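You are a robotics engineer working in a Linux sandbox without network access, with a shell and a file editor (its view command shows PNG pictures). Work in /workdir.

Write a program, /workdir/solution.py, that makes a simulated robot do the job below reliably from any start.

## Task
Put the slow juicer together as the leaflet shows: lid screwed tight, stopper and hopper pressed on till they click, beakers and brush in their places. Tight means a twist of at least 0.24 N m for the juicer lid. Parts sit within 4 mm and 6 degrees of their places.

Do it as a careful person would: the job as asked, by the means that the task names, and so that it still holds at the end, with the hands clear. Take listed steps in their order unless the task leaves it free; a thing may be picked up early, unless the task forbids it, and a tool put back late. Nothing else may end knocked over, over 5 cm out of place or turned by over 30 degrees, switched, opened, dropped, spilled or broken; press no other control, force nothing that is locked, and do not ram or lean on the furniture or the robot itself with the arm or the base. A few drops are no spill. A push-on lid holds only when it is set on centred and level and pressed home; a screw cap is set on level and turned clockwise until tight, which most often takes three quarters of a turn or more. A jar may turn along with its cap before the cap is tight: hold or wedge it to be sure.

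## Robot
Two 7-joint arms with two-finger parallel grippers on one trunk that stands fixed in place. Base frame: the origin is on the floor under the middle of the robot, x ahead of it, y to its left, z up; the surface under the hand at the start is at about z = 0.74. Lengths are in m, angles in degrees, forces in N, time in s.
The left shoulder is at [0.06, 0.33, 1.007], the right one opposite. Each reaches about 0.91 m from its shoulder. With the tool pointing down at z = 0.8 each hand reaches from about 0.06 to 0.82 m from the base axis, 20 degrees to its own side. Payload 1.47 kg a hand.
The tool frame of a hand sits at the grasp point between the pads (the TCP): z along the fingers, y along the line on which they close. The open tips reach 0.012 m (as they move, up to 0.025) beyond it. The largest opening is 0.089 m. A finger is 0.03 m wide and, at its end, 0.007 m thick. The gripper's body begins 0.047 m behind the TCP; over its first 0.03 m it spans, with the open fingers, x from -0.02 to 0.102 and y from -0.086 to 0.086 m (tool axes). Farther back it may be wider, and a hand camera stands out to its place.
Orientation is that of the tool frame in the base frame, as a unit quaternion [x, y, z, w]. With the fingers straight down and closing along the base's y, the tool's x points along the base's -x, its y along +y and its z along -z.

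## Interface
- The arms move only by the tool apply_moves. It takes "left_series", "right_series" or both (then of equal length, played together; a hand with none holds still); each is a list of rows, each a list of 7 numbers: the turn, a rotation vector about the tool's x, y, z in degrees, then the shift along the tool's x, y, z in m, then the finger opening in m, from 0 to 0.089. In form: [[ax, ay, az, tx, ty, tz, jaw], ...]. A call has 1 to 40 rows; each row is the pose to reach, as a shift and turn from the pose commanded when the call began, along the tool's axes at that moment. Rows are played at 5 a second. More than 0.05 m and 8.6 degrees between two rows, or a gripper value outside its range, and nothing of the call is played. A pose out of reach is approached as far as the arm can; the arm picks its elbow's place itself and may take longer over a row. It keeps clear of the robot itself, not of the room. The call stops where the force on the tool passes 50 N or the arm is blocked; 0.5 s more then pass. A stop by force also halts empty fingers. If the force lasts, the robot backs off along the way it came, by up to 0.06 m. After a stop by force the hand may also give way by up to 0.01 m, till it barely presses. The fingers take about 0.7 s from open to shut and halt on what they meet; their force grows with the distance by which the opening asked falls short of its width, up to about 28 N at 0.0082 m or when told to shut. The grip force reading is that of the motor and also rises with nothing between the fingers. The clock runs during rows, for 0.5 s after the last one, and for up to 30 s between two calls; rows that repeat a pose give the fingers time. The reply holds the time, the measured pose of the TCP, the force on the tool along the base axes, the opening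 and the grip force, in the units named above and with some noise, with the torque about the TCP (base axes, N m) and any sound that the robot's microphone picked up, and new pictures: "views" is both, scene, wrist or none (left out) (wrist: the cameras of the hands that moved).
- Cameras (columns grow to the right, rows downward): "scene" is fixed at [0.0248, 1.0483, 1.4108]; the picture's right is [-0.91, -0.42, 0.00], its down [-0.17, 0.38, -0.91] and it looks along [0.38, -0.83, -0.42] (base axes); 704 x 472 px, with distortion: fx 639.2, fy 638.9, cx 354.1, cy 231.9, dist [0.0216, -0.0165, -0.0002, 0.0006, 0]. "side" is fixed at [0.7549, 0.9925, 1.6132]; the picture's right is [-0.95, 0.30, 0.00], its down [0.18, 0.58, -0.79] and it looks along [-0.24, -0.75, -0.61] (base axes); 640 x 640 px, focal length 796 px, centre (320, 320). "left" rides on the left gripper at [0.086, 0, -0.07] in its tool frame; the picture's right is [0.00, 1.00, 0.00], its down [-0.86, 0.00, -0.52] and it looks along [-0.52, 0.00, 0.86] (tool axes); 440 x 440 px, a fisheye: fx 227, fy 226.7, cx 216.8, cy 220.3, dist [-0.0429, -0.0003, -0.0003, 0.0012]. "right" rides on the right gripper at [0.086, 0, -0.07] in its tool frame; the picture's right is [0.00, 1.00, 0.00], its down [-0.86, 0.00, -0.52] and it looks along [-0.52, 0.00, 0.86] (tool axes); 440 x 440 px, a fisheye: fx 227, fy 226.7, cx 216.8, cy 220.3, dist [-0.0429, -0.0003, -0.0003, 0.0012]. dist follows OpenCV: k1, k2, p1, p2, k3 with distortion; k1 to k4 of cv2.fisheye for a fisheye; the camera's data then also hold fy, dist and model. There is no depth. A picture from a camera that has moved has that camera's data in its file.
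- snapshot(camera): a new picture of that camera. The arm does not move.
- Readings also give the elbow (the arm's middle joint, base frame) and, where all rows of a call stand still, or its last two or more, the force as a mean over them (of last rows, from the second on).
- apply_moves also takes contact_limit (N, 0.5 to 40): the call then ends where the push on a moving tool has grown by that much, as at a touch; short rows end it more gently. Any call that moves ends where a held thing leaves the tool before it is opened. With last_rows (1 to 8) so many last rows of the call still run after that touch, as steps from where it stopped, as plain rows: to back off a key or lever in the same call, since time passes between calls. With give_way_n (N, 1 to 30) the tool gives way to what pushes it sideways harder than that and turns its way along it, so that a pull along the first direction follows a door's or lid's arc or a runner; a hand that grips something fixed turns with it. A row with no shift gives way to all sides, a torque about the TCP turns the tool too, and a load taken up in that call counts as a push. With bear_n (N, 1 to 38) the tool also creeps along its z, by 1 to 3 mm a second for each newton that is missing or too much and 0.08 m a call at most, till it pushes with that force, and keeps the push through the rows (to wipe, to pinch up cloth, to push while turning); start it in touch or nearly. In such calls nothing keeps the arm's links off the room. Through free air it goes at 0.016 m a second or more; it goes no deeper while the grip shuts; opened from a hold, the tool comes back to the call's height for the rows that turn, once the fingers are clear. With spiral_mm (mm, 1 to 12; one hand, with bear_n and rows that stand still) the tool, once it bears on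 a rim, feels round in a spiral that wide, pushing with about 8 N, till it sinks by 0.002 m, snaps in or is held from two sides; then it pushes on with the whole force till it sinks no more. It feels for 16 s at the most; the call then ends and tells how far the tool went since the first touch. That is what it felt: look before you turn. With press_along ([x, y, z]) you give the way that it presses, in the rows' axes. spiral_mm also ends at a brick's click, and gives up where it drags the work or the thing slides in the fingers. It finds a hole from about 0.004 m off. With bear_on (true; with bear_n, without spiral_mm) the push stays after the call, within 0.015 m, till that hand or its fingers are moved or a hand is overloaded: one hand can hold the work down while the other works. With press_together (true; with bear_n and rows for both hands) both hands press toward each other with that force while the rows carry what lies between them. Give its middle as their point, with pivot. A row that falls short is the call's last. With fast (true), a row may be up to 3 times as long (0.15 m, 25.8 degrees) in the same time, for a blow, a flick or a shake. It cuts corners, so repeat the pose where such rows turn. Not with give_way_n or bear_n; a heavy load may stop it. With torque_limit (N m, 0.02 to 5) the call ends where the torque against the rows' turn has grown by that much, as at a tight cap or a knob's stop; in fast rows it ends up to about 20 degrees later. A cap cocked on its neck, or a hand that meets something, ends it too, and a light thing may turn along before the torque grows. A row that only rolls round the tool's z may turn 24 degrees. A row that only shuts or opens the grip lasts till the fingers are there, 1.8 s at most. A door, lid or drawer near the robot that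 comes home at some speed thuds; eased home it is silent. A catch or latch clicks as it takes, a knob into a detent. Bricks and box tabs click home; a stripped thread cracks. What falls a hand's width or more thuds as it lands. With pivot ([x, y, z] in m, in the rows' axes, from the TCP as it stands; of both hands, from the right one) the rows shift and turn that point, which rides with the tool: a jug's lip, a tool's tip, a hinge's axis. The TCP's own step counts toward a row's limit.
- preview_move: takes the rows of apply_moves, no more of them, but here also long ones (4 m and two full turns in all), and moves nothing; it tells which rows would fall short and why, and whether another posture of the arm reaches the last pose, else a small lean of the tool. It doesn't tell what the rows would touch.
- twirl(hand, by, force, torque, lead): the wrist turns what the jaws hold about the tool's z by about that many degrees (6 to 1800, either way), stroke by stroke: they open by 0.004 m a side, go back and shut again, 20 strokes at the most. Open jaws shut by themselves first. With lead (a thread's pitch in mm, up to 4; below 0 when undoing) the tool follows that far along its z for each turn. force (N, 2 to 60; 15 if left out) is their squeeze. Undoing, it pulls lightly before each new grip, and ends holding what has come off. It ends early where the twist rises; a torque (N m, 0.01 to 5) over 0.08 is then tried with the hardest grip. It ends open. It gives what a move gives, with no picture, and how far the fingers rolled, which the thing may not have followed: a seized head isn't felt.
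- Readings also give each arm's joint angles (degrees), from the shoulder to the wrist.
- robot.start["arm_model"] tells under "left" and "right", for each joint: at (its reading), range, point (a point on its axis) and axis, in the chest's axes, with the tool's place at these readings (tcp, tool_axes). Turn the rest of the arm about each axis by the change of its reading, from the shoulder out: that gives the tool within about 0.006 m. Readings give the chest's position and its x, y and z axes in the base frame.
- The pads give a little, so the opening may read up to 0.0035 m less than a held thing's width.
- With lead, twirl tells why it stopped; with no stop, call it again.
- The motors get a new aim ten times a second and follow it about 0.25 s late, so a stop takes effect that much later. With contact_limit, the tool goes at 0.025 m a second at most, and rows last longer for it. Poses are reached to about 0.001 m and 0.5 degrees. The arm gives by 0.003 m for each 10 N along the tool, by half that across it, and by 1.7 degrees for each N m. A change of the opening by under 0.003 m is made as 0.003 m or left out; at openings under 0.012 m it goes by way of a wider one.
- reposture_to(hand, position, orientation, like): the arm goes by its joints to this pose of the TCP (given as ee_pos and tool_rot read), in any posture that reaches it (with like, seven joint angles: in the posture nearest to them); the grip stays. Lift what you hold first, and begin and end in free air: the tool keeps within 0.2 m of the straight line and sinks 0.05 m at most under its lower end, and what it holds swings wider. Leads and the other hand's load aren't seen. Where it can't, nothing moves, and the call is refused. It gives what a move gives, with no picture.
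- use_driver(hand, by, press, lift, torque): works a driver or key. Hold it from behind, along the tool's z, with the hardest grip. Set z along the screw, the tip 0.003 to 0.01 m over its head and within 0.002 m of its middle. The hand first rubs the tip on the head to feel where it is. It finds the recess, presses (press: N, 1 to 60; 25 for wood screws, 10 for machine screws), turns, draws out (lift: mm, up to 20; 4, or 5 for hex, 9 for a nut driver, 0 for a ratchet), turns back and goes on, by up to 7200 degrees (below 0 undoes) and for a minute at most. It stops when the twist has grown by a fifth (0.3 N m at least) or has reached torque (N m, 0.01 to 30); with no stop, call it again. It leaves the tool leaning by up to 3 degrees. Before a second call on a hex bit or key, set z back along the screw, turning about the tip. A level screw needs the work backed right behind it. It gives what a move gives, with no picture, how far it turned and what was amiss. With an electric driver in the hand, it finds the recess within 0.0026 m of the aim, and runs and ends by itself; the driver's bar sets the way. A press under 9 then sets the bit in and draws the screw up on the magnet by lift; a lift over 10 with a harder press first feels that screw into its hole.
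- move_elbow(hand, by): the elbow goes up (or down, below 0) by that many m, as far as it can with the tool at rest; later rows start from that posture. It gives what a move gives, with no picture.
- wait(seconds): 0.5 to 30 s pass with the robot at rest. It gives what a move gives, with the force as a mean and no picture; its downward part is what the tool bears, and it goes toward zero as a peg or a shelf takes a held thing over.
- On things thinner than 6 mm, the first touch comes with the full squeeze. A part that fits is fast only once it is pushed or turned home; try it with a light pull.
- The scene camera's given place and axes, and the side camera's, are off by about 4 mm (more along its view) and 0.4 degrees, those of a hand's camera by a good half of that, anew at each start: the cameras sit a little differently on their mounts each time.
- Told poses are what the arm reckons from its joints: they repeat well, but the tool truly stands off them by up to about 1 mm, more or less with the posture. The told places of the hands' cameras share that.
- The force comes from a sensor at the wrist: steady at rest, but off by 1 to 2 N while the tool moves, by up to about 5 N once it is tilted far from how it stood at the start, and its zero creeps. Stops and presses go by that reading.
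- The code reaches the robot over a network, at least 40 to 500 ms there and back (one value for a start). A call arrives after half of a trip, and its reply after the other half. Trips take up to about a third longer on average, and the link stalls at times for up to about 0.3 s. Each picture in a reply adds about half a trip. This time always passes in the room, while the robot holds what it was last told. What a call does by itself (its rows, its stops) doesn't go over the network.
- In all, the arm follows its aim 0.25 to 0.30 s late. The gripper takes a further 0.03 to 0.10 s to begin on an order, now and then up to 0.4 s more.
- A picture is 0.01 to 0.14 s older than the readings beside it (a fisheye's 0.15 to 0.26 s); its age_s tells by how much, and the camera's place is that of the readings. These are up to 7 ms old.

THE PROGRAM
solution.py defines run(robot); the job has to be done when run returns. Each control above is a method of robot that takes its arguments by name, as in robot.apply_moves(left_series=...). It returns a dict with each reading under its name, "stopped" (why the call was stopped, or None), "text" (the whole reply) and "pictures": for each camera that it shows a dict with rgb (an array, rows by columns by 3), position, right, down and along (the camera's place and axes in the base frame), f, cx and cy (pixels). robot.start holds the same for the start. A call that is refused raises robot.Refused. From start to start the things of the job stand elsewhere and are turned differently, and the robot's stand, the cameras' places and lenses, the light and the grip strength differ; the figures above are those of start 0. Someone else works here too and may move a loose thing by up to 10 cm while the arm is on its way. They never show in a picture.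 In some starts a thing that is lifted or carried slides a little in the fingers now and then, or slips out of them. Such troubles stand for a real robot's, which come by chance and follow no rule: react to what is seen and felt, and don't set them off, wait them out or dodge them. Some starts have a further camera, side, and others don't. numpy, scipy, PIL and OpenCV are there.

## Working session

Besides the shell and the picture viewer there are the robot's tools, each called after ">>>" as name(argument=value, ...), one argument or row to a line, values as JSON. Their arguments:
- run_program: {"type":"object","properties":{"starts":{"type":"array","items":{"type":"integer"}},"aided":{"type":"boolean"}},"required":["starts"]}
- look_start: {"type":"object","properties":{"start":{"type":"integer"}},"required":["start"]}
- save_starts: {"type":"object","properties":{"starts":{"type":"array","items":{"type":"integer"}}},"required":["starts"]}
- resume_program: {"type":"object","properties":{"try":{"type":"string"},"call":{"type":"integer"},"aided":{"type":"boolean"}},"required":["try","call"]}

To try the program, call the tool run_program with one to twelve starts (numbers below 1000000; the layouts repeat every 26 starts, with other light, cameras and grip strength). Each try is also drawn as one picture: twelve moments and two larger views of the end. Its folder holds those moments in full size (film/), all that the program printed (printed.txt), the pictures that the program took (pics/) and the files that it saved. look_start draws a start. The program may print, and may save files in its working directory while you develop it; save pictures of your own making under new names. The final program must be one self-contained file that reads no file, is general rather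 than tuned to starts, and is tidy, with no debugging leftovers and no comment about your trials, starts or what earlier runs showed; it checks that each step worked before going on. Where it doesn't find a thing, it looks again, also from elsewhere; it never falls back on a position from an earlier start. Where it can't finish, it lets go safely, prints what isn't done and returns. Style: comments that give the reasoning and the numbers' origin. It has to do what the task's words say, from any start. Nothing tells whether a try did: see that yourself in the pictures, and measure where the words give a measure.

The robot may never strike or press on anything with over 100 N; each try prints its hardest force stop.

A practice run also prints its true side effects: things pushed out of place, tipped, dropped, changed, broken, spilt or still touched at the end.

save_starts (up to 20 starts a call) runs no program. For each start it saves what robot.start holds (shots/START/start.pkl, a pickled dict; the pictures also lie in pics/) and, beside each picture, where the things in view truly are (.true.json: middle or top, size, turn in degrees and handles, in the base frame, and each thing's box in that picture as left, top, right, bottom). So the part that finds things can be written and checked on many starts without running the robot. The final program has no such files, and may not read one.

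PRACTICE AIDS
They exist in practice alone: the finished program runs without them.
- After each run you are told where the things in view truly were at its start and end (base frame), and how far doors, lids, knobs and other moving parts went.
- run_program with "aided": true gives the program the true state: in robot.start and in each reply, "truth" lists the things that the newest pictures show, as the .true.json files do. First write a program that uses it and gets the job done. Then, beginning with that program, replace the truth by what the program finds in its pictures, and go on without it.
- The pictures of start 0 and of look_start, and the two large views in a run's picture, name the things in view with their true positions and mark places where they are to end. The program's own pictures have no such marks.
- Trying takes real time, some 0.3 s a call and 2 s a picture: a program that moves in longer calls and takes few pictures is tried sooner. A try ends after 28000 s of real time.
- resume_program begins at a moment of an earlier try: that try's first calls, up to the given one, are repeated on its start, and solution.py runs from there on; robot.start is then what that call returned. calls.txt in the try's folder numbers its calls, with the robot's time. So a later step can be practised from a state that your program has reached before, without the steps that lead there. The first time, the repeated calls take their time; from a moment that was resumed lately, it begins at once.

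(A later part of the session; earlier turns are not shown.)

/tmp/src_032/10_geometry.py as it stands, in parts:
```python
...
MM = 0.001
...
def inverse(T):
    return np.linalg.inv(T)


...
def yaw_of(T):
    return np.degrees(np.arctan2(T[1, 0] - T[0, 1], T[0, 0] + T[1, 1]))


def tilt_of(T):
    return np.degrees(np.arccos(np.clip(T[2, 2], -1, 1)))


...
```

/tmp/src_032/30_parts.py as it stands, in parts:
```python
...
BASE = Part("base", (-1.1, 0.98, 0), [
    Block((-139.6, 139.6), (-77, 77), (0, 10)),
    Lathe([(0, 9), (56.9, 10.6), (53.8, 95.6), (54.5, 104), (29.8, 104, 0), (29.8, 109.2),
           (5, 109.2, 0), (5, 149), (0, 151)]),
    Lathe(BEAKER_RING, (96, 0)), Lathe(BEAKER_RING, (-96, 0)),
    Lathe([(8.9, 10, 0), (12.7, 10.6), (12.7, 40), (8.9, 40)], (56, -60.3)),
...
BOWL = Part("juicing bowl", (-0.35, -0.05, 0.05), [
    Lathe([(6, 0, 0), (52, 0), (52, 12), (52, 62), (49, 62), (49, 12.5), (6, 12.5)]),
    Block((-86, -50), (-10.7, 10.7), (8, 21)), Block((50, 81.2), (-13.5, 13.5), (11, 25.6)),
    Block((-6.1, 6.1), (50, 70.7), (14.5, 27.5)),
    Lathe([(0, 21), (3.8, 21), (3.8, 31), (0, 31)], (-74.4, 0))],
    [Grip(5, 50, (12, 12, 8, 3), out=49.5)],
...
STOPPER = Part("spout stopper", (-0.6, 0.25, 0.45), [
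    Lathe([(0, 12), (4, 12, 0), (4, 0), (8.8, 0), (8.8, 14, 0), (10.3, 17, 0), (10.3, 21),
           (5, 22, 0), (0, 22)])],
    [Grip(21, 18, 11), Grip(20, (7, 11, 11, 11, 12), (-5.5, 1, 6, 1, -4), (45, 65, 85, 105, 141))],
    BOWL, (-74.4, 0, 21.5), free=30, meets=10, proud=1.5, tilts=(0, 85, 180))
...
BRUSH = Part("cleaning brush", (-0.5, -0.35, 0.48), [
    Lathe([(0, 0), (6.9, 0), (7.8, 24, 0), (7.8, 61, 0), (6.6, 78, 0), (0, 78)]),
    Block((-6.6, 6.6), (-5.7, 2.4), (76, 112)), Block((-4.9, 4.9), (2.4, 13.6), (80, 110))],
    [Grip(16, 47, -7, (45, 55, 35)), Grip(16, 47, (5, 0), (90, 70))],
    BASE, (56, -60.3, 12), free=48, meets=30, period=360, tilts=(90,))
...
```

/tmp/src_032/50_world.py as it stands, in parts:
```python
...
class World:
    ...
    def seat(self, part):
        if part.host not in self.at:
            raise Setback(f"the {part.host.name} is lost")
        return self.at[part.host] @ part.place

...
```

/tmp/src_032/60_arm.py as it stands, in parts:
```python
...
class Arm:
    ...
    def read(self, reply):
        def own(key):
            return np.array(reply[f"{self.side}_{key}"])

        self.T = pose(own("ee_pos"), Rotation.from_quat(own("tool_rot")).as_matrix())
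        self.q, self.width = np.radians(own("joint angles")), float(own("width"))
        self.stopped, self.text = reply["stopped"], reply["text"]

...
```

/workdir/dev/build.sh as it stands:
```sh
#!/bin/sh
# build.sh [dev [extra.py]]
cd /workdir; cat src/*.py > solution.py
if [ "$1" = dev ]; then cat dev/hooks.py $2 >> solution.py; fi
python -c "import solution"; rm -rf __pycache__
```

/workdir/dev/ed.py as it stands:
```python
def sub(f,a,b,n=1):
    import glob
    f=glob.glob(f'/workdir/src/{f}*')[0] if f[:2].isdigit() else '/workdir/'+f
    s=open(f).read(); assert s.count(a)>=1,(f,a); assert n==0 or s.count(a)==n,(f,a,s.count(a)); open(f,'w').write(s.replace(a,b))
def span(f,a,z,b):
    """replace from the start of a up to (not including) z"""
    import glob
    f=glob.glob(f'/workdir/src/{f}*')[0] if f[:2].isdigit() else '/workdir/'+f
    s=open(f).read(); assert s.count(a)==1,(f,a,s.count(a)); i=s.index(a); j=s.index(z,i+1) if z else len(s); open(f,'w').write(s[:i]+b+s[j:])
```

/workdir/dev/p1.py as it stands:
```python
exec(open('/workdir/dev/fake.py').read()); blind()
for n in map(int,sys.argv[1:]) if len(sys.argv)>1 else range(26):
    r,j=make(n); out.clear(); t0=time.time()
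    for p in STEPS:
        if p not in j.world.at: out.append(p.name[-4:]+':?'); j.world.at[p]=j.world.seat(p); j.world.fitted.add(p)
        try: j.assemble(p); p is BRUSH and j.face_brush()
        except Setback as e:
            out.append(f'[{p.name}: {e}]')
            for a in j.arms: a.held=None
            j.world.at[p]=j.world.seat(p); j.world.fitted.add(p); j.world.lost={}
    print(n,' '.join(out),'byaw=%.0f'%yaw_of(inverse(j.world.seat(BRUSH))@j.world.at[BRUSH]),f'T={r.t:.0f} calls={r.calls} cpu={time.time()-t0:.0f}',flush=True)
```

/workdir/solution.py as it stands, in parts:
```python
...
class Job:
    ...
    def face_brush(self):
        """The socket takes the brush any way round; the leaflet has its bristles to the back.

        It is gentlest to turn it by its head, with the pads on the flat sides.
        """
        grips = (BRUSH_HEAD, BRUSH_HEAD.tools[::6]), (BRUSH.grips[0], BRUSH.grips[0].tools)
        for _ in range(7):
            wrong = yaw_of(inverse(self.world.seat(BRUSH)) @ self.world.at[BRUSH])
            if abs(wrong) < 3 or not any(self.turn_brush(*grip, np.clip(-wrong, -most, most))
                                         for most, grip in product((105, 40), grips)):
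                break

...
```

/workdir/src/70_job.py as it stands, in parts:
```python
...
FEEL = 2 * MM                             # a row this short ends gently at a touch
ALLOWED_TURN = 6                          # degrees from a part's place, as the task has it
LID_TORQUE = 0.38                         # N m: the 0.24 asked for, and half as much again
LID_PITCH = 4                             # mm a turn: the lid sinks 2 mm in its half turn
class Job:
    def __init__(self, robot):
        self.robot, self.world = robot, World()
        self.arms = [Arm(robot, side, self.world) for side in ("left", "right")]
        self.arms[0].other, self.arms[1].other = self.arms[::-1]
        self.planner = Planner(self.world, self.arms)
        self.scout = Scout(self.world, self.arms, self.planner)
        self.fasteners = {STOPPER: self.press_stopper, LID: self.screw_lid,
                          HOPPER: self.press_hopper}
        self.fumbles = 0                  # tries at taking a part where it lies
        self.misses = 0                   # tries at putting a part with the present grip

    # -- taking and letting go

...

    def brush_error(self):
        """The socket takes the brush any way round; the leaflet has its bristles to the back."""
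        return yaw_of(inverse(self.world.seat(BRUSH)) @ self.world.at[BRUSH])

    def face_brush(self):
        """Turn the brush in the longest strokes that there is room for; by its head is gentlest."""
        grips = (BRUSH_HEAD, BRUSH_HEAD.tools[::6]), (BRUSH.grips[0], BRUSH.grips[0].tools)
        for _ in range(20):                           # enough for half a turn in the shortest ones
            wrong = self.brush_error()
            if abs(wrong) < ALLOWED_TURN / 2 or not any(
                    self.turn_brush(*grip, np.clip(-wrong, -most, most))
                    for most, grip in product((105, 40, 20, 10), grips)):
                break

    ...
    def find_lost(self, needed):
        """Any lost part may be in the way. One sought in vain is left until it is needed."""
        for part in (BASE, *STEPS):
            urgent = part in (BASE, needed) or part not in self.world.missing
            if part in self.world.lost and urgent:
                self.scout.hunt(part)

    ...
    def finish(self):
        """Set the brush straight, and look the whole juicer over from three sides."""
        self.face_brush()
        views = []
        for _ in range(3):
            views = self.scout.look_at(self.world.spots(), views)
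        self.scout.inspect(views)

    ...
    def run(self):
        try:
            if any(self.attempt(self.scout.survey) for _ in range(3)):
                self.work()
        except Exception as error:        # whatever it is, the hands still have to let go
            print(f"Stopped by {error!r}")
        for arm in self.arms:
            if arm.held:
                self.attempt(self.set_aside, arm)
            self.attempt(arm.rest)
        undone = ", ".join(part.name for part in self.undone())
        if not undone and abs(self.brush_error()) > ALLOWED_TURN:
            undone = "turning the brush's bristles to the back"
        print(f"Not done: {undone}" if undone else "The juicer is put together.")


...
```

```bash
cd /workdir; cat src/68_scout.py
```

```text
# ---------------------------------------------------------------------------
# Keeping what is known of the room true to the pictures
# ---------------------------------------------------------------------------

# Large and plain parts come first, as those found tell what they hide of the others.
FINDING_ORDER = (BASE, BOWL, WIPER, PULP, STRAINER, LID, HOPPER, AUGER, JUICE, PUSHER, SIEVE,
                 BRUSH, STOPPER)


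def in_place(part, T, seat, slack):
    """Down and upright within the task's 4 mm and 6 degrees, times the slack.

    No seat has over 2.5 mm of play sideways, so there it is enough to be on the right one.
    """
    off, (x, y, z) = inverse(seat) @ T, middle_of(part, T) - middle_of(part, seat)
    return (np.hypot(x, y) < 8 * MM and abs(z) < 4 * MM * slack and tilt_of(off) < 6 * slack
            and (part is not BOWL or abs(yaw_of(off)) < 6 * slack))


class Scout:
    def __init__(self, world, arms, planner):
        self.world, self.arms, self.planner = world, arms, planner
        self.camera = None                # any view with open fingers, to foresee others by

    def scene(self, without):
        """The (solid, pose) of all that can hide something."""
        held = [(arm.held.solid, arm.T @ arm.hold) for arm in self.arms
                if arm.held not in (None, without)]
        return self.world.things(without) + held + [(LEAFLET, self.world.leaflet)]

    # -- taking pictures

    def look_from(self, tools, cost, arms):
        clear = self.world.hand_gap(tools, hand_balls(OPEN)) > 0.02
        options = self.planner.options(tools[:, None], np.where(clear, cost, np.inf),
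                                       [arm for arm in arms if not arm.held])
        return [self.planner.begin(options, OPEN)[0].look()] if options else []

    def tour(self, arm):
        """Four views of the arm's half of the table, its camera to a different side in each."""
        side, views, heights = -arm.inward, [], np.array([0.29, 0.37])
        for x, y, yaw in ((0.42, 0.16, 90), (0.44, 0.2, 180), (0.62, 0.2, 270), (0.64, 0.2, 45)):
            tools = [shift(x, side * y, TABLE + up) @ turn("z", side * yaw) @ POINT_DOWN
                     for up in heights]
            views += self.look_from(np.array(tools), 30 * heights, [arm])
        return views

    def look_at(self, spots, views, weights=None):
        """The views, and the one that adds most to what they show of some spots."""
        (x, y, z), things = np.average(spots, 0, weights), self.scene(None)
        tools = np.array([shift(x, y, max(z, TABLE + 0.05) + up) @ spin @ shift(x=-out) @ POINT_DOWN
                          for spin in SPINS[::2] for up in (0.1, 0.2, 0.3)
                          for out in (-0.04, 0.04, 0.15)])
        sights = carry(tools, CAMERA_AT) - spots
        worth = np.array([self.camera.from_tool(tool).shows(spots, things) for tool in tools])
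        worth = worth / np.maximum(norm(sights), 0.2)
        for view in views:                # a spot seen before gains only from a new side
            alike = np.sum(unit(sights) * unit(view.eye - spots), -1).clip(0) ** 8
            worth *= 1 - view.shows(spots, things) * (0.3 + 0.7 * alike)
        cost = -8 * np.log(np.average(worth, 1, weights) + 1e-3)
        return views + self.look_from(tools, cost, self.arms)

    # -- the first look round

    def find_room(self, views):
        """The wall, from the line where the table meets it, and the leaflet, from its outline."""
        line = np.linspace((0.25, 0, TABLE), (0.8, 0, TABLE), 60)
        ys = np.arange(-0.8, -0.4, 0.002)
        along = np.tile([1.0, 0, 0], (len(line), 1))
        support = sum(view.support(line, along, small(twist(y=ys / MM))) for view in views)
        self.world.wall = ys[np.flatnonzero(support > 0.6 * support.max())[-1]]
        poses = small(twist(steps(100, 5), steps(250, 5))) @ standing(0.8, 0) @ LEAFLET_LEAN
        T = poses[np.argmax(edge_score(views, SHEET, poses[len(poses) // 2], poses))]
        self.world.leaflet = fit(views, SHEET, T, [], pose(T[:3, 3]), twist(5, 5, about_z=2))[0]

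    def cells(self, size=CELL):
        """Middles of cubes over table and robot stand, less those behind the wall or leaflet."""
        corners = product(np.arange(0, 1.0, size), np.arange(-0.66, 0.62, size), [TABLE])
        cells = np.array(list(corners)) + size / 2
        _, y, z = carry(inverse(self.world.leaflet), cells).T
        in_sight = (z > -size / 2) | (abs(y) > 0.17)
        return cells[in_sight & (cells[:, 1] > self.world.wall - size / 2)]

    def least_seen(self, views):
        """The middle of the bare patch of table, within reach, that the views show worst."""
        cells, things = self.cells(), self.scene(None)
        in_reach = norm((cells[:, :2] - (0.48, -0.08)) / (0.46, 0.56)) < 1
        cells = cells[in_reach & (self.world.gaps(cells, 0) > 0.02)]
        seen = sum(view.shows(cells, things) & (norm(cells - view.eye) < 0.55) for view in views)
        dark = np.ones(len(cells)) * 0.4 ** seen
        return cells[np.argmax((norm(cells[:, None] - cells) < 0.1) @ dark)]

    def fill_in(self, views):
        for _ in range(5):
            views = self.look_about(self.least_seen(views), 0.2, views)
        return views

    def find_parts(self, views):
        """Find what stands on the table and is not known yet. Gives the parts that did not show."""
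        world = self.world
        fresh = [view.without(world.things(), world.things()) for view in views]
        for part in FINDING_ORDER:
            if part not in world.at:
                search = Search(part, views, world.things(), fresh)
                merit, T, _ = search.on_table(self.cells(), part.rests[:1])
                if merit > PLAIN:
                    fresh = [view.without([(part.solid, T)], world.things()) for view in fresh]
                    world.at[part] = T
        world.fitted = {BASE} & set(world.at)
        return [part for part in FINDING_ORDER if part not in world.at]

    def survey(self):
        world = self.world
        world.wall = self.arms[1].chain.shoulder[1] - 0.16      # until it is seen, keep close in
        tours = {arm: self.tour(arm) for arm in self.arms}
        for arm, tour in tours.items():
            arm.mount = np.median([rough_mount(view) for view in tour], 0)
            for view in tour:
                view.remount(arm.mount)
        views = sum(tours.values(), [])
        self.camera = views[0]
        self.find_room(views)
        unseen = self.find_parts(views)
        for arm, tour in tours.items():
            arm.mount = calibrate(tour, arm.mount, world.things())
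        for part, T in world.at.items():
            world.at[part] = sight_resting(views, part, T, self.scene(part), 2).T
        if unseen:
            world.lost = dict.fromkeys(self.find_parts(self.fill_in(views)), standing(0.5, 0))

    # -- parts that are where they were

    def measure(self, views, part, reach):
        """Measure a part anew, to within some mm. One that should show and does not is lost."""
        T, keyed = self.world.at[part], part is BOWL and part in self.world.fitted
        seen = sight_resting(views, part, T, self.scene(part), reach, 0.5 if keyed else 4)
        if seen.sure:
            self.world.move(part, seen.T)
        elif seen.shown:
            self.world.lose(part, T)
        return part in self.world.at

    def confirm(self, view, part, reach):
        if not self.measure([view], part, reach):
            raise Setback(f"the {part.name} is not where it was")

    def showing(self, views, part, share):
        """The views that show so much of a part from close by."""
        P = carry(self.world.at[part], part.solid.points)
        return [view for view in views if norm(P - view.eye).min() < 0.35
                and view.shows(P, self.scene(part)).mean() > share]

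    def review(self, views, but=None):
        """Measure all that stands on the table and shows well. Tells whether it was all there."""
        loose = [part for part in self.world.at if part is BASE or part not in self.world.fitted]
        return all([self.measure(good, part, 2) for part in loose
                    if part is not but and (good := self.showing(views, part, 0.75))])

    def see_held(self, arm, view):
        """Measure how the part sits in the fingers.

        It can slide, swing and spin between the pads; only one held by its wall can tip sideways.
        """
        part, loose = arm.held, arm.grip.by_wall
        pitch = np.degrees(np.arctan2(arm.hold[0, 2], arm.hold[2, 2]))
        pivot = arm.T @ arm.grip.pivot @ turn("y", pitch)
        spin = 2 if loose or part.period else 0

        def swung(angle):
            T = pivot @ turn("y", angle) @ inverse(pivot) @ arm.T @ arm.hold
            return sight_either([view], part, T, self.scene(part), pivot,
                                twist(0.8, 0.8, 0.5, 1.5 * loose, 1, spin),
                                twist(2.5, 1, 6, 5 * loose, 7, 2 * spin))

        seen = swung(0)
        if seen.shown and not seen.sure:
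            swings = map(swung, (-54, -36, -18, 18, 36, 54))
            seen = max(swings, key=lambda seen: seen.sure * seen.score)
            seen.score -= 0.12                        # the best of six has to be plainer
        if seen.sure:
            arm.hold = inverse(arm.T) @ seen.T

    # -- parts in their places

    def sight_seated(self, views, part, T):
        spins = 1 if part.period else 0
        return sight_either(views, part, T, self.scene(part), pose(middle_of(part, T)),
                            twist(1.2, 1.2, 0.7, 1, 1, 3 * spins), twist(4, 4, 9, 7, 7, 8 * spins))

    def is_seated(self, part, T):
        """The margin is cut by what the cameras may miss, but a click is proof in itself."""
        world = self.world
        slack = 2 if part in world.fastened - {LID} else 0.9
        return part.host in world.fitted and in_place(part, T, self.resting_place(part), slack)

    def resting_place(self, part):
        return shift(z=0 if part in self.world.fastened else part.proud) @ self.world.seat(part)

    def settle(self, part, T):
        """Note where a part has been seen, and whether that is its place."""
        world = self.world
        if part is BASE:
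            world.fitted.add(part)
        elif self.is_seated(part, T):
            (x, y, _), z = middle_of(part, T), self.resting_place(part)[2, 3]
            T = shift(x, y, z) @ turn("z", yaw_of(T))
            world.fitted.add(part)
        else:
            world.fitted.discard(part)
            for guest in world.guests(part):
                world.lose(guest, world.at[guest])
        world.move(part, T)

    def check_place(self, views, part, T):
        """See whether a part that should be at T is in its place; in doubt, from more sides."""
        seen = self.sight_seated(views, part, T)
        for _ in range(2):
            if not (seen.sure and self.is_seated(part, seen.T)):
                views = self.look_at(carry(T, part.spots), views)
                seen = self.sight_seated(views, part, T)
        if seen.sure:
            self.settle(part, seen.T)
        else:
            self.world.lose(part, T)
        if part not in self.world.fitted:
            raise Setback(f"the {part.name} is not in its place")

    def inspect(self, views):
        """Check all fitted parts that two of the views show."""
        for part in STEPS:
            if part in self.world.fitted and len(good := self.showing(views, part, 0.42)) > 1:
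                self.check_place(good, part, self.world.at[part])

    # -- lost parts

    def look_about(self, point, radius, views):
        """The views, and one more of the table round a point and of all that stands there."""
        spots = np.vstack([self.cells(0.028), self.world.spots() + 0.012 * UP])
        off = norm((spots - point)[:, :2]) / radius
        near = np.argsort(off)[:max(40, np.sum(off < 1))]
        return self.look_at(spots[near], views, np.exp(-2 * off[near]))

    def look_twice(self, part, T, views):
        spots = carry(T, part.spots)
        return self.look_at(spots, self.look_at(spots, views))

    def glimpses(self, views, part, point, radius):
        """What may be the part: where it was or belongs, on the table, or anyhow on the rest."""
        world, search = self.world, Search(part, views, self.scene(part))
        cells = self.cells()[norm((self.cells() - point)[:, :2]) < radius]
        haunts = [world.lost[part]] + [world.seat(part) for host in {part.host} & world.fitted]
        yield from sorted([search.on_table(cells, part.rests), *map(search.near, haunts)],
                          key=lambda find: -find.merit)
        if part is not BASE:
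            upper = np.vstack([cells + level * CELL * UP for level in range(1, 6)])
            borne = KDTree(world.spots()).query(upper)[0] < part.solid.size + CELL / 2
            yield search.anyhow(np.vstack([cells, upper[borne]]))

    def make_sure(self, views, part, T):
        """Where a part glimpsed at T is, if the last two views bear it out on their own."""
        search = Search(part, views, self.scene(part))
        merit, T, _ = search.closely(T)
        alone = Search(part, views[-2:], search.others, search.fresh[-2:])
        return T if merit > PLAIN and alone.near(T).merit > FAINT else None

    def hunt(self, part):
        """Look for a lost part in ever wider circles. In falling it may have moved others."""
        last, views, in_vain = self.world.lost[part], [], []
        point = middle_of(part, last)
        self.world.missing.discard(part)
        if self.is_seated(part, last):                # most likely it was only hard to see
            views = self.look_twice(part, last, views)
            if (seen := self.sight_seated(views, part, last)).sure:
                return self.settle(part, seen.T)
        for radius in (0.15, 0.35, np.inf):
            if radius == np.inf:
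                views = self.fill_in([view for arm in self.arms for view in self.tour(arm)])
            else:
                for _ in range(3):
                    views = self.look_about(point, radius, views)
            self.review(views)
            for merit, T, _ in self.glimpses(views, part, point, radius) if views else ():
                if merit > FAINT and all(apart(T, other)[0] > 0.01 for other in in_vain):
                    self.world.lost[part] = T         # so that the hands keep clear of it
                    views = self.look_twice(part, T, views)
                    self.world.lost[part] = last
                    if (sure := self.make_sure(views, part, T)) is not None:
                        self.settle(part, sure)
                        return self.inspect(views)
                    in_vain.append(T)
        self.world.missing.add(part)
        raise Setback(f"the {part.name} is nowhere to be seen")
```

```bash
cd /workdir && export OMP_NUM_THREADS=1 && python - <<'EOF'
exec(open('dev/ed.py').read())
sub('70','''    def brush_error(self):
        """The socket takes the brush any way round; the leaflet has its bristles to the back."""
        return yaw_of(inverse(self.world.seat(BRUSH)) @ self.world.at[BRUSH])

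    def face_brush(self):
        """Turn the brush in the longest strokes that there is room for; by its head is gentlest."""
''','''    def face_brush(self):
        """The socket takes the brush any way round; the leaflet has its bristles to the back.

        It is turned in the longest strokes that there is room for, and most gently by its
        head, with the pads on the flat sides.
        """
''')
sub('70','''            wrong = self.brush_error()
''','''            wrong = yaw_of(inverse(self.world.seat(BRUSH)) @ self.world.at[BRUSH])
            self.faced = abs(wrong) < ALLOWED_TURN
''')
sub('70','''        if not undone and abs(self.brush_error()) > ALLOWED_TURN:
''','''        if not undone and not self.faced:
''')
sub('70','''ALLOWED_TURN = 6                          # degrees from a part's place, as the task has it
''','')
sub('70','''        self.misses = 0                   # tries at putting a part with the present grip
''','''        self.misses = 0                   # tries at putting a part with the present grip
        self.faced = False                # whether the brush stands the right way round
''')
sub('70','''        self.face_brush()
        views = []
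''','''        self.find_lost(BASE)
        self.face_brush()
        views = []
''')
sub('68','''                 BRUSH, STOPPER)

''','''                 BRUSH, STOPPER)
ALLOWED_SHIFT, ALLOWED_TURN = 4 * MM, 6   # from a part's place, as the task has it

''')
sub('68','''    """Down and upright within the task's 4 mm and 6 degrees, times the slack.
''','''    """Down and upright within what is allowed, times the slack.
''')
sub('68','''    return (np.hypot(x, y) < 8 * MM and abs(z) < 4 * MM * slack and tilt_of(off) < 6 * slack
            and (part is not BOWL or abs(yaw_of(off)) < 6 * slack))
''','''    angle = max(tilt_of(off), abs(yaw_of(off)) * (part is BOWL))
    return np.hypot(x, y) < 8 * MM and max(abs(z) / ALLOWED_SHIFT, angle / ALLOWED_TURN) < slack
''')
EOF
python dev/p1.py 5; dev/build.sh dev; awk 'length>100' src/*.py
```

```text
5 jui:l0/1 pul:r0/1 sie:l0/3 bow:l0/1 sto:r0/2 fra:r0/3 con:r0/2 aug:r0/1 lid:r0/1 hop:l35/1 pus:r15/1 bru:l45/10 turnH-20 turn-20 turn-20 turnH-40 turn-20 turn-20 turnH-25 byaw=0 T=473 calls=287 cpu=20
```

>>> run_program(
  starts=[135,161,134],
)

```text
start 135: the program ran to its end; ended at 892 s after 453 calls; force stops 0; side effects: none; picture: runs/033_start135/film.png
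truly, at the start (base frame, m): juicer base middle [0.584, -0.023, 0.815], turned 85.0 degrees; juice beaker middle [0.333, -0.1, 0.775], turned 53.0 degrees; pulp beaker middle [0.426, -0.286, 0.775], turned 108.0 degrees; foam sieve middle [0.467, 0.262, 0.753], turned 28.0 degrees; juicing bowl middle [0.652, 0.251, 0.771], turned -95.0 degrees; wiper frame middle [0.449, -0.405, 0.77], turned -156.0 degrees; strainer cone middle [0.567, -0.255, 0.775], turned -108.0 degrees; auger middle [0.703, -0.252, 0.782], turned -99.0 degrees; food pusher middle [0.765, -0.359, 0.788], turned -115.0 degrees; cleaning brush middle [0.428, -0.043, 0.748], turned -6.0 degrees; spout stopper middle [0.423, 0.116, 0.751], turned 51.0 degrees; juicer lid middle [0.606, -0.394, 0.787], turned -83.0 degrees; juicer hopper middle [0.833, 0.294, 0.761], turned -77.0 degrees; feeder flower middle [0.485, 0.415, 0.746], turned -44.0 degrees; bee guard middle [0.555, 0.415, 0.748], turned 90.0 degrees; feeder flower middle [0.485, 0.485, 0.746], turned -67.0 degrees
truly, at the end (base frame, m): juicer base middle [0.584, -0.023, 0.815], turned 85.0 degrees; juice beaker middle [0.575, -0.118, 0.787], turned 60.0 degrees; pulp beaker middle [0.592, 0.072, 0.787], turned 160.0 degrees; foam sieve middle [0.575, -0.119, 0.817], turned -21.0 degrees; juicing bowl middle [0.575, -0.024, 0.876], turned 85.0 degrees; wiper frame middle [0.584, -0.023, 0.888], turned 176.0 degrees; strainer cone middle [0.584, -0.023, 0.893], turned -112.0 degrees; auger middle [0.585, -0.024, 0.903], turned -93.0 degrees; food pusher middle [0.585, -0.023, 0.998], turned -119.0 degrees; cleaning brush middle [0.645, 0.028, 0.808], turned 83.0 degrees; spout stopper middle [0.579, -0.097, 0.878], turned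 40.0 degrees; juicer lid middle [0.585, -0.023, 0.944], turned 96.0 degrees; juicer hopper middle [0.585, -0.023, 0.999], turned -84.0 degrees; feeder flower middle [0.485, 0.415, 0.746], turned -44.0 degrees; feeder flower middle [0.485, 0.485, 0.746], turned -67.0 degrees; bee guard middle [0.555, 0.415, 0.748], turned 90.0 degrees

start 161: the program ran to its end; ended at 855 s after 423 calls; force stops 0; side effects: none; picture: runs/033_start161/film.png
truly, at the start (base frame, m): juicer base middle [0.584, -0.023, 0.815], turned 85.0 degrees; juice beaker middle [0.333, -0.1, 0.775], turned 53.0 degrees; pulp beaker middle [0.426, -0.286, 0.775], turned 108.0 degrees; foam sieve middle [0.467, 0.262, 0.753], turned 28.0 degrees; juicing bowl middle [0.652, 0.251, 0.771], turned -95.0 degrees; wiper frame middle [0.449, -0.405, 0.77], turned -156.0 degrees; strainer cone middle [0.567, -0.255, 0.775], turned -108.0 degrees; auger middle [0.703, -0.252, 0.782], turned -99.0 degrees; food pusher middle [0.765, -0.359, 0.788], turned -115.0 degrees; cleaning brush middle [0.428, -0.043, 0.748], turned -6.0 degrees; spout stopper middle [0.423, 0.116, 0.751], turned 51.0 degrees; juicer lid middle [0.606, -0.394, 0.787], turned -83.0 degrees; juicer hopper middle [0.833, 0.294, 0.761], turned -77.0 degrees; feeder flower middle [0.485, 0.415, 0.746], turned -44.0 degrees; bee guard middle [0.555, 0.415, 0.748], turned 90.0 degrees; feeder flower middle [0.485, 0.485, 0.746], turned -67.0 degrees
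truly, at the end (base frame, m): juicer base middle [0.584, -0.023, 0.815], turned 85.0 degrees; juice beaker middle [0.575, -0.118, 0.787], turned 47.0 degrees; pulp beaker middle [0.593, 0.072, 0.787], turned 167.0 degrees; foam sieve middle [0.575, -0.117, 0.817], turned 22.0 degrees; juicing bowl middle [0.574, -0.023, 0.876], turned 86.0 degrees; wiper frame middle [0.583, -0.021, 0.888], turned 179.0 degrees; strainer cone middle [0.583, -0.022, 0.893], turned -96.0 degrees; auger middle [0.585, -0.024, 0.903], turned -93.0 degrees; food pusher middle [0.584, -0.022, 0.998], turned -110.0 degrees; cleaning brush middle [0.645, 0.028, 0.808], turned 84.0 degrees; spout stopper middle [0.578, -0.096, 0.878], turned 32.0 degrees; juicer lid middle [0.584, -0.022, 0.944], turned 98.0 degrees; juicer hopper middle [0.584, -0.022, 0.999], turned -80.0 degrees; feeder flower middle [0.485, 0.415, 0.746], turned -44.0 degrees; feeder flower middle [0.485, 0.485, 0.746], turned -67.0 degrees; bee guard middle [0.555, 0.415, 0.748], turned 90.0 degrees

start 134: the program ran to its end; ended at 998 s after 389 calls; force stops 0; side effects: none; picture: runs/033_start134/film.png
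truly, at the start (base frame, m): juicer base middle [0.643, 0.028, 0.815], turned 9.0 degrees; juice beaker middle [0.382, -0.055, 0.775], turned 95.0 degrees; pulp beaker middle [0.42, -0.159, 0.775], turned -46.0 degrees; foam sieve middle [0.432, 0.235, 0.753], turned 129.0 degrees; juicing bowl middle [0.644, 0.237, 0.771], turned -90.0 degrees; wiper frame middle [0.401, -0.294, 0.77], turned -146.0 degrees; strainer cone middle [0.554, -0.263, 0.775], turned 140.0 degrees; auger middle [0.512, -0.148, 0.782], turned -178.0 degrees; food pusher middle [0.769, -0.302, 0.788], turned -118.0 degrees; cleaning brush middle [0.449, -0.004, 0.748], turned 13.0 degrees; spout stopper middle [0.519, 0.311, 0.751], turned -9.0 degrees; juicer lid middle [0.711, -0.415, 0.787], turned -7.0 degrees; juicer hopper middle [0.76, 0.185, 0.761], turned 90.0 degrees
truly, at the end (base frame, m): juicer base middle [0.643, 0.028, 0.815], turned 9.0 degrees; juice beaker middle [0.549, 0.013, 0.787], turned 106.0 degrees; pulp beaker middle [0.738, 0.044, 0.787], turned -38.0 degrees; foam sieve middle [0.549, 0.012, 0.817], turned -13.0 degrees; juicing bowl middle [0.639, 0.038, 0.876], turned 8.0 degrees; wiper frame middle [0.642, 0.029, 0.888], turned -86.0 degrees; strainer cone middle [0.643, 0.029, 0.893], turned 137.0 degrees; auger middle [0.641, 0.028, 0.903], turned -178.0 degrees; food pusher middle [0.643, 0.029, 0.998], turned -112.0 degrees; cleaning brush middle [0.708, -0.019, 0.808], turned 6.0 degrees; spout stopper middle [0.569, 0.019, 0.878], turned -39.0 degrees; juicer lid middle [0.642, 0.029, 0.944], turned -112.0 degrees; juicer hopper middle [0.642, 0.029, 0.999], turned 85.0 degrees; feeder flower middle [0.485, 0.415, 0.746], turned -44.0 degrees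; feeder flower middle [0.485, 0.485, 0.746], turned -67.0 degrees; bee guard middle [0.555, 0.415, 0.748], turned 90.0 degrees
```

```bash
cd /workdir && export OMP_NUM_THREADS=1; python dev/ev2.py 033; cat dev/drop.py; cat dev/ev2.py
```

```text
== 033_start134 lg2p15 #172[fingers missed strainer] lg2p15 #175[strainer is not where it was] found cone(597,-323,776)t0 rg2p15 spiral#288 spiral#349 The juicer is put together.
== 033_start135 #290[pusher slipped] found pusher(610,-227,788)t0 The juicer is put together.
== 033_start161 spiral#227 The juicer is put together.

# practice only: let go of parts on their way, to try the recovery
RNG = np.random.default_rng(); DROPPED = set(); GIVEN_UP = set(); N_TRY = Counter()
_carriage = Planner.carriage
def carriage(self, arm, paths, cost, choices):
    k, way = _carriage(self, arm, paths, cost, choices)
    if way and arm.held not in DROPPED:
        DROPPED.add(arm.held)
        if RNG.random() < 0.6:
            n = min(len(way), RNG.integers(3, len(way) + 6)); arm.move(*way[:n]); p = arm.held
            print(f"DROP {p.name} at {n} low={p.solid.lowest(arm.T @ arm.hold)*1e3-740:.0f} xy={middle_of(p, arm.T @ arm.hold)[:2]*1e3}")
            arm.robot.apply_moves(**{arm.side + '_series': [[0] * 6 + [min(OPEN, arm.width + 0.004)]] * 4})
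            arm.play([arm.aim]); print('DROP failed'); raise Setback('still held')
    return k, way
Planner.carriage = carriage
_undone, _assemble = Job.undone, Job.assemble
def undone(self):
    def out(p): return p is not None and (p in GIVEN_UP or out(p.host))
    return [p for p in _undone(self) if not out(p)]
def assemble(self, part):
    N_TRY[part] += 1
    if N_TRY[part] > 8: GIVEN_UP.add(part); print('GIVEN UP', part.name, true_of(part) and [true_of(part)[k] for k in ('centre', 'tilt')]); return
    _assemble(self, part)
Job.undone, Job.assemble = undone, assemble
_finish = Job.finish
Job.finish = lambda self: None if GIVEN_UP else _finish(self)
# ev2.py RUN [START..] : very compact event stream
import sys,re,glob
short=lambda n:n.replace(' beaker','').split()[-1]
for d in sorted(glob.glob(f'/workdir/runs/{int(sys.argv[1]):03d}_start*'),key=lambda d:int(d.split('start')[1])):
    if sys.argv[2:] and d.split('start')[1] not in sys.argv[2:]: continue
    o=[]; n=0
    for l in open(d+'/printed.txt'):
        if m:=re.match(r' +#(\d+)',l):
            n=m[1]
            if 'spiral_mm' in l: o.append(f'spiral#{n}')
            if re.search('force on the tool passed|blocked|overload|crack',l): o.append(f'!!{l.split("} ")[-1][:80]}#{n}')
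        elif m:=re.match(r'DROP (.*) at \d+ low=(\d+) xy=\[ *(\S+) +(\S+)\]',l.replace(' ]',']')): o.append(f"\n  DROP#{n} {short(m[1])} h{m[2]} ({float(m[3]):.0f},{float(m[4]):.0f})")
        elif m:=re.match(r'HUNT (.*) c=\[([^]]*)\].* tilt=([\d.]+)( \| err=\[([^]]*)\].*ttilt=(\d+))?',l):
            o.append(f"found {short(m[1])}({','.join('%.0f'%float(x) for x in m[2].split())})t{float(m[3]):.0f}"+(f"/{m[6]} e{max(abs(float(x)) for x in m[5].split()):.0f}" if m[4] else ''))
        elif l.startswith('Setback'):
            if not('slipped' in l and o and 'DROP' in o[-1]): o.append(f'#{n}['+re.sub('the |juicer |juicing |spout |food |cleaning |foam | beaker| frame| cone| out of the fingers|hand can get at ','',l[9:].strip())[:50]+']')
        elif m:=re.match(r'PLAN (.*) cost=.* (\w)\w+ grip=(\d) pitch=(\d+)(.*RELAY.*tilt=(\d+))?',l):
            if m[5] or m[3]!='0': o.append(f"{m[2]}g{m[3]}p{m[4]}"+(f">t{m[6]}" if m[5] else ''))
        elif l.startswith('VAIN'): o.append(f'vain#{n}'+(' e%.0f'%max(abs(float(x)) for x in re.search(r'err=\[([^]]*)',l)[1].split()) if 'err=' in l else ''))
        elif l.startswith('RAKE'): o.append(f"RAKE#{n}:{l.split()[-2].split('/')[0]}")
        elif l.startswith('PLAN carriage'): o.append('joint')
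        elif re.match(r'GIVEN|Not done|The juicer|Trace|\w*Error|REFUSED|DROP',l): o.append(l.strip()[:70])
    print('==',d.split('/')[-1],' '.join(o))
```

```bash
cd /workdir && dev/build.sh dev dev/drop.py && wc -l solution.py
```

```text
2491 solution.py
```

>>> run_program(
  starts=[138,143,149,152],
  aided=true,
)

```text
start 138: the program ran to its end; ended at 2133 s after 872 calls; force stops 0; side effects: none; picture: runs/034_start138/film.png
truly, at the start (base frame, m): juicer base middle [0.592, -0.04, 0.815], turned -91.0 degrees; juice beaker middle [0.47, 0.147, 0.775], turned 89.0 degrees; pulp beaker middle [0.445, -0.193, 0.775], turned 55.0 degrees; foam sieve middle [0.372, 0.037, 0.753], turned 46.0 degrees; juicing bowl middle [0.686, 0.286, 0.771], turned -95.0 degrees; wiper frame middle [0.482, -0.362, 0.77], turned 151.0 degrees; strainer cone middle [0.669, -0.255, 0.775], turned -170.0 degrees; auger middle [0.751, -0.114, 0.782], turned 65.0 degrees; food pusher middle [0.847, -0.295, 0.788], turned 93.0 degrees; cleaning brush middle [0.438, -0.076, 0.748], turned -20.0 degrees; spout stopper middle [0.548, 0.171, 0.751], turned -49.0 degrees; juicer lid middle [0.661, -0.394, 0.787], turned 77.0 degrees; juicer hopper middle [0.334, 0.22, 0.761], turned -159.0 degrees; feeder flower middle [0.485, 0.415, 0.746], turned -44.0 degrees; bee guard middle [0.555, 0.415, 0.748], turned 90.0 degrees; bee guard middle [0.625, 0.415, 0.748], turned 90.0 degrees
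truly, at the end (base frame, m): juicer base middle [0.592, -0.04, 0.815], turned -91.0 degrees; juice beaker middle [0.592, 0.058, 0.787], turned 67.0 degrees; pulp beaker middle [0.589, -0.135, 0.787], turned 76.0 degrees; foam sieve middle [0.591, 0.06, 0.817], turned 39.0 degrees; juicing bowl middle [0.6, -0.038, 0.876], turned -91.0 degrees; wiper frame middle [0.59, -0.039, 0.888], turned 179.0 degrees; strainer cone middle [0.59, -0.04, 0.893], turned -34.0 degrees; auger middle [0.591, -0.038, 0.903], turned 64.0 degrees; food pusher middle [0.591, -0.039, 0.998], turned 91.0 degrees; cleaning brush middle [0.535, -0.095, 0.808], turned -92.0 degrees; spout stopper middle [0.592, 0.035, 0.878], turned -28.0 degrees; juicer lid middle [0.59, -0.039, 0.944], turned -76.0 degrees; juicer hopper middle [0.59, -0.039, 0.999], turned 91.0 degrees; feeder flower middle [0.485, 0.415, 0.746], turned -44.0 degrees; feeder flower middle [0.485, 0.485, 0.746], turned -67.0 degrees; bee guard middle [0.555, 0.415, 0.748], turned 90.0 degrees

start 143: the program ran to its end; ended at 1797 s after 651 calls; force stops 0; side effects: none; picture: runs/034_start143/film.png
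truly, at the start (base frame, m): juicer base middle [0.59, -0.13, 0.815], turned -90.0 degrees; juice beaker middle [0.43, 0.051, 0.775], turned -161.0 degrees; pulp beaker middle [0.348, -0.305, 0.775], turned -138.0 degrees; foam sieve middle [0.305, 0.115, 0.753], turned -53.0 degrees; juicing bowl middle [0.579, 0.2, 0.771], turned 4.0 degrees; wiper frame middle [0.467, -0.437, 0.77], turned 162.0 degrees; strainer cone middle [0.745, -0.127, 0.775], turned 166.0 degrees; auger middle [0.827, -0.418, 0.782], turned -172.0 degrees; food pusher middle [0.732, -0.251, 0.788], turned 70.0 degrees; cleaning brush middle [0.437, -0.211, 0.748], turned 1.0 degrees; spout stopper middle [0.482, -0.244, 0.751], turned 38.0 degrees; juicer lid middle [0.661, -0.375, 0.787], turned 8.0 degrees; juicer hopper middle [0.749, 0.096, 0.761], turned 94.0 degrees; feeder flower middle [0.485, 0.315, 0.746], turned -44.0 degrees; bee guard middle [0.555, 0.315, 0.748], turned 90.0 degrees; feeder flower middle [0.485, 0.385, 0.746], turned -67.0 degrees
truly, at the end (base frame, m): juicer base middle [0.59, -0.13, 0.815], turned -90.0 degrees; juice beaker middle [0.59, -0.036, 0.787], turned -165.0 degrees; pulp beaker middle [0.59, -0.227, 0.787], turned -114.0 degrees; foam sieve middle [0.591, -0.037, 0.817], turned -85.0 degrees; juicing bowl middle [0.438, 0.04, 0.771], turned -174.0 degrees; wiper frame middle [0.467, -0.437, 0.77], turned 162.0 degrees; strainer cone middle [0.591, -0.13, 0.887], turned 57.0 degrees; auger middle [0.592, -0.129, 0.9], turned -6.0 degrees; food pusher middle [0.746, -0.256, 0.788], turned 11.0 degrees; cleaning brush middle [0.531, -0.183, 0.808], turned -18.0 degrees; spout stopper middle [0.482, -0.244, 0.751], turned 38.0 degrees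; juicer lid middle [0.661, -0.375, 0.787], turned 8.0 degrees; juicer hopper middle [0.749, 0.096, 0.761], turned 94.0 degrees; feeder flower middle [0.485, 0.315, 0.746], turned -44.0 degrees; feeder flower middle [0.485, 0.385, 0.746], turned -67.0 degrees; bee guard middle [0.555, 0.315, 0.748], turned 90.0 degrees

start 149: the program ran to its end; ended at 2494 s after 834 calls; force stops 0; side effects: none; picture: runs/034_start149/film.png
truly, at the start (base frame, m): juicer base middle [0.593, -0.072, 0.815], turned -97.0 degrees; juice beaker middle [0.398, 0.113, 0.775], turned -19.0 degrees; pulp beaker middle [0.532, -0.283, 0.775], turned -94.0 degrees; foam sieve middle [0.491, 0.15, 0.753], turned -160.0 degrees; juicing bowl middle [0.644, 0.187, 0.771], turned -90.0 degrees; wiper frame middle [0.524, -0.41, 0.77], turned -127.0 degrees; strainer cone middle [0.306, -0.266, 0.775], turned -122.0 degrees; auger middle [0.725, -0.278, 0.782], turned -107.0 degrees; food pusher middle [0.734, -0.06, 0.788], turned 56.0 degrees; cleaning brush middle [0.423, -0.119, 0.748], turned 15.0 degrees; spout stopper middle [0.758, -0.156, 0.751], turned -164.0 degrees; juicer lid middle [0.706, -0.445, 0.787], turned -157.0 degrees; juicer hopper middle [0.76, 0.135, 0.761], turned 90.0 degrees; feeder flower middle [0.485, 0.365, 0.746], turned -44.0 degrees; bee guard middle [0.555, 0.365, 0.748], turned 90.0 degrees
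truly, at the end (base frame, m): juicer base middle [0.593, -0.072, 0.815], turned -97.0 degrees; juice beaker middle [0.605, 0.024, 0.787], turned -43.0 degrees; pulp beaker middle [0.582, -0.166, 0.787], turned -87.0 degrees; foam sieve middle [0.606, 0.024, 0.817], turned 178.0 degrees; juicing bowl middle [0.603, -0.072, 0.876], turned -96.0 degrees; wiper frame middle [0.593, -0.074, 0.888], turned -97.0 degrees; strainer cone middle [0.593, -0.073, 0.893], turned -117.0 degrees; auger middle [0.714, -0.088, 0.764], turned 44.0 degrees; food pusher middle [0.594, -0.072, 0.998], turned 87.0 degrees; cleaning brush middle [0.527, -0.125, 0.808], turned 179.0 degrees; spout stopper middle [0.601, 0.001, 0.878], turned -125.0 degrees; juicer lid middle [0.593, -0.073, 0.944], turned 19.0 degrees; juicer hopper middle [0.593, -0.073, 0.999], turned 83.0 degrees; feeder flower middle [0.485, 0.365, 0.746], turned -44.0 degrees; feeder flower middle [0.485, 0.435, 0.746], turned -67.0 degrees; bee guard middle [0.555, 0.365, 0.748], turned 90.0 degrees

start 152: the program ran to its end; ended at 1952 s after 813 calls; force stops 0; side effects: none; picture: runs/034_start152/film.png
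truly, at the start (base frame, m): juicer base middle [0.583, -0.115, 0.815], turned -89.0 degrees; juice beaker middle [0.337, -0.103, 0.775], turned -113.0 degrees; pulp beaker middle [0.731, -0.278, 0.775], turned -140.0 degrees; foam sieve middle [0.434, 0.16, 0.753], turned 92.0 degrees; juicing bowl middle [0.63, 0.154, 0.771], turned -94.0 degrees; wiper frame middle [0.321, -0.224, 0.77], turned -77.0 degrees; strainer cone middle [0.434, -0.448, 0.775], turned 153.0 degrees; auger middle [0.741, -0.105, 0.782], turned -36.0 degrees; food pusher middle [0.696, -0.394, 0.788], turned -135.0 degrees; cleaning brush middle [0.437, -0.101, 0.748], turned -2.0 degrees; spout stopper middle [0.758, 0.22, 0.751], turned 41.0 degrees; juicer lid middle [0.701, -0.527, 0.787], turned 72.0 degrees; juicer hopper middle [0.76, 0.085, 0.761], turned 90.0 degrees; feeder flower middle [0.485, 0.315, 0.746], turned -44.0 degrees
truly, at the end (base frame, m): juicer base middle [0.583, -0.115, 0.815], turned -89.0 degrees; juice beaker middle [0.582, -0.018, 0.787], turned -37.0 degrees; pulp beaker middle [0.587, -0.21, 0.787], turned -138.0 degrees; foam sieve middle [0.44, 0.171, 0.753], turned 103.0 degrees; juicing bowl middle [0.592, -0.112, 0.876], turned -89.0 degrees; wiper frame middle [0.582, -0.113, 0.888], turned -89.0 degrees; strainer cone middle [0.582, -0.114, 0.893], turned 111.0 degrees; auger middle [0.583, -0.116, 0.903], turned -112.0 degrees; food pusher middle [0.583, -0.112, 0.998], turned -134.0 degrees; cleaning brush middle [0.524, -0.168, 0.808], turned 10.0 degrees; spout stopper middle [0.582, -0.039, 0.878], turned -3.0 degrees; juicer lid middle [0.583, -0.113, 0.944], turned -115.0 degrees; juicer hopper middle [0.583, -0.113, 0.999], turned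 91.0 degrees; feeder flower middle [0.485, 0.315, 0.746], turned -44.0 degrees; feeder flower middle [0.485, 0.385, 0.746], turned -67.0 degrees; bee guard middle [0.555, 0.315, 0.748], turned 90.0 degrees
```

```bash
cd /workdir && export OMP_NUM_THREADS=1 && dev/build.sh; python dev/ev2.py 034
```

```text
== 034_start138 
  DROP#53 pulp h38 (590,-135) found pulp(591,-135,787)t0/0 e1 
  DROP#89 sieve h102 (594,57) found sieve(594,56,818)t0/0 e1 
  DROP#129 bowl h179 (601,-8) found bowl(620,15,882)t43/43 e1 
  DROP#183 stopper h121 (580,81) vain#205 e1 #275[stopper is nowhere to be seen] found stopper(580,80,842)t0/0 e1 
  DROP#354 cone h209 (611,-90) found cone(557,-330,776)t0/0 e1 #412[auger is not where it was] found auger(728,-18,782)t0/0 e1 
  DROP#460 lid h37 (651,-342) found lid(651,-342,788)t0/0 e0 
  DROP#522 hopper h288 (552,-28) vain#563 e71 found hopper(114,-73,761)t180/180 e1 found brush(476,-111,748)t90/90 e1 lg1p120>t80 found hopper(416,193,772)t65/65 e1 spiral#707 rg1p90>t90 
  DROP#756 brush h38 (455,-85) found brush(488,-109,748)t90/90 e0 rg1p90>t90 found brush(374,-174,748)t90/90 e1 The juicer is put together.
== 034_start143 
  DROP#34 juice h49 (531,-3) found juice(529,-2,788)t0/0 e1 
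  DROP#83 pulp h37 (571,-249) DROP failed #85[still held] 
  DROP#130 bowl h121 (601,23) found bowl(378,37,772)t180/180 e1 RAKE#161:492 #168[bowl had to be drawn clear] found bowl(426,4,771)t180/180 e1 RAKE#190:392 #197[bowl had to be drawn clear] found bowl(457,58,771)t180/180 e2 RAKE#215:441 #222[bowl had to be drawn clear] found bowl(413,17,771)t180/180 e1 RAKE#241:491 #250[bowl had to be drawn clear] found bowl(446,-36,771)t180/180 e1 RAKE#269:262 #276[bowl had to be drawn clear] found bowl(453,28,771)t180/180 e1 RAKE#305:379 #311[bowl had to be drawn clear] found bowl(409,-15,771)t180 RAKE#330:439 #338[bowl had to be drawn clear] GIVEN UP juicing bowl None found bowl(438,41,772)t180/180 e1 
  DROP#371 cone h144 (664,-198) found cone(708,-143,774)t76/76 e1 RAKE#391:55 #397[strainer had to be drawn clear] found cone(729,-88,774)t76/76 e0 rg1p90 joint #452[strainer is not in its place] #474[strainer is not in its place] #496[strainer is not in its place] #520[strainer is not in its place] #543[strainer is not in its place] #566[strainer is not in its place] GIVEN UP strainer cone [[0.591, -0.13, 0.887], 0] 
  DROP#575 auger h221 (612,-157) found auger(713,-86,767)t78/77 e1 Not done: turning the brush's bristles to the back
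== 034_start149 
  DROP#34 juice h49 (546,49) found juice(541,47,788)t0/0 e1 
  DROP#83 pulp h37 (575,-184) DROP failed #85[still held] 
  DROP#131 bowl h171 (593,-72) found bowl(577,-46,899)t35/35 e2 
  DROP#236 cone h197 (593,-72) found cone(593,-73,893)t0/0 e1 
  DROP#266 auger h223 (618,-111) found auger(720,-208,763)t107/106 e1 RAKE#286:476 #292[auger had to be drawn clear] found auger(704,-147,763)t107/106 e1 RAKE#311:137 #317[auger had to be drawn clear] found auger(760,-123,763)t106/106 e1 RAKE#336:157 #342[auger had to be drawn clear] found auger(716,-165,763)t107/106 e2 RAKE#361:232 #367[auger had to be drawn clear] found auger(764,-124,763)t107/106 e2 RAKE#384:119 #390[auger had to be drawn clear] vain#474 e641 vain#481 e625 #481[auger is nowhere to be seen] vain#570 e646 #570[auger is nowhere to be seen] GIVEN UP auger [[0.714, -0.088, 0.764], 106] found pusher(730,-47,788)t0/0 e2 
  DROP#665 pusher h296 (593,-73) found pusher(605,-93,1030)t36/36 e1 
  DROP#783 brush h45 (503,-117) found brush(480,-112,752)t88/90 e2 Not done: turning the brush's bristles to the back
== 034_start152 
  DROP#53 juice h49 (448,-9) found juice(453,-62,770)t90/90 e1 found brush(430,-108,748)t90/90 e1 rg1p90>t90 found juice(433,-234,769)t90/90 e1 rg1p60 
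  DROP#164 pulp h37 (605,-220) DROP failed #166[still held] #191[sieve slipped] found sieve(474,141,754)t0/0 e1 spiral#233 #234[sieve does not go down] spiral#244 #245[sieve does not go down] spiral#271 #272[sieve does not go down] spiral#282 #283[sieve does not go down] #300[sieve slipped] found sieve(513,106,754)t0/0 e1 spiral#343 #344[sieve does not go down] spiral#354 #355[sieve does not go down] GIVEN UP foam sieve [[0.581, -0.016, 0.836], 0] 
  DROP#374 bowl h171 (582,-115) found bowl(567,-84,898)t34/35 e1 
  DROP#463 frame h55 (408,-188) found frame(436,-188,770)t0/0 e1 found brush(450,-96,749)t90/90 e1 
  DROP#533 cone h37 (448,-417) found cone(372,-421,774)t76/76 e1 rg1p90>t76 found cone(382,-208,774)t76/76 e1 
  DROP#628 auger h212 (655,-79) found auger(654,-17,778)t80/80 e2 
  DROP#763 brush h61 (506,-162) found brush(508,-129,771)t66/67 e1 Not done: turning the brush's bristles to the back
```

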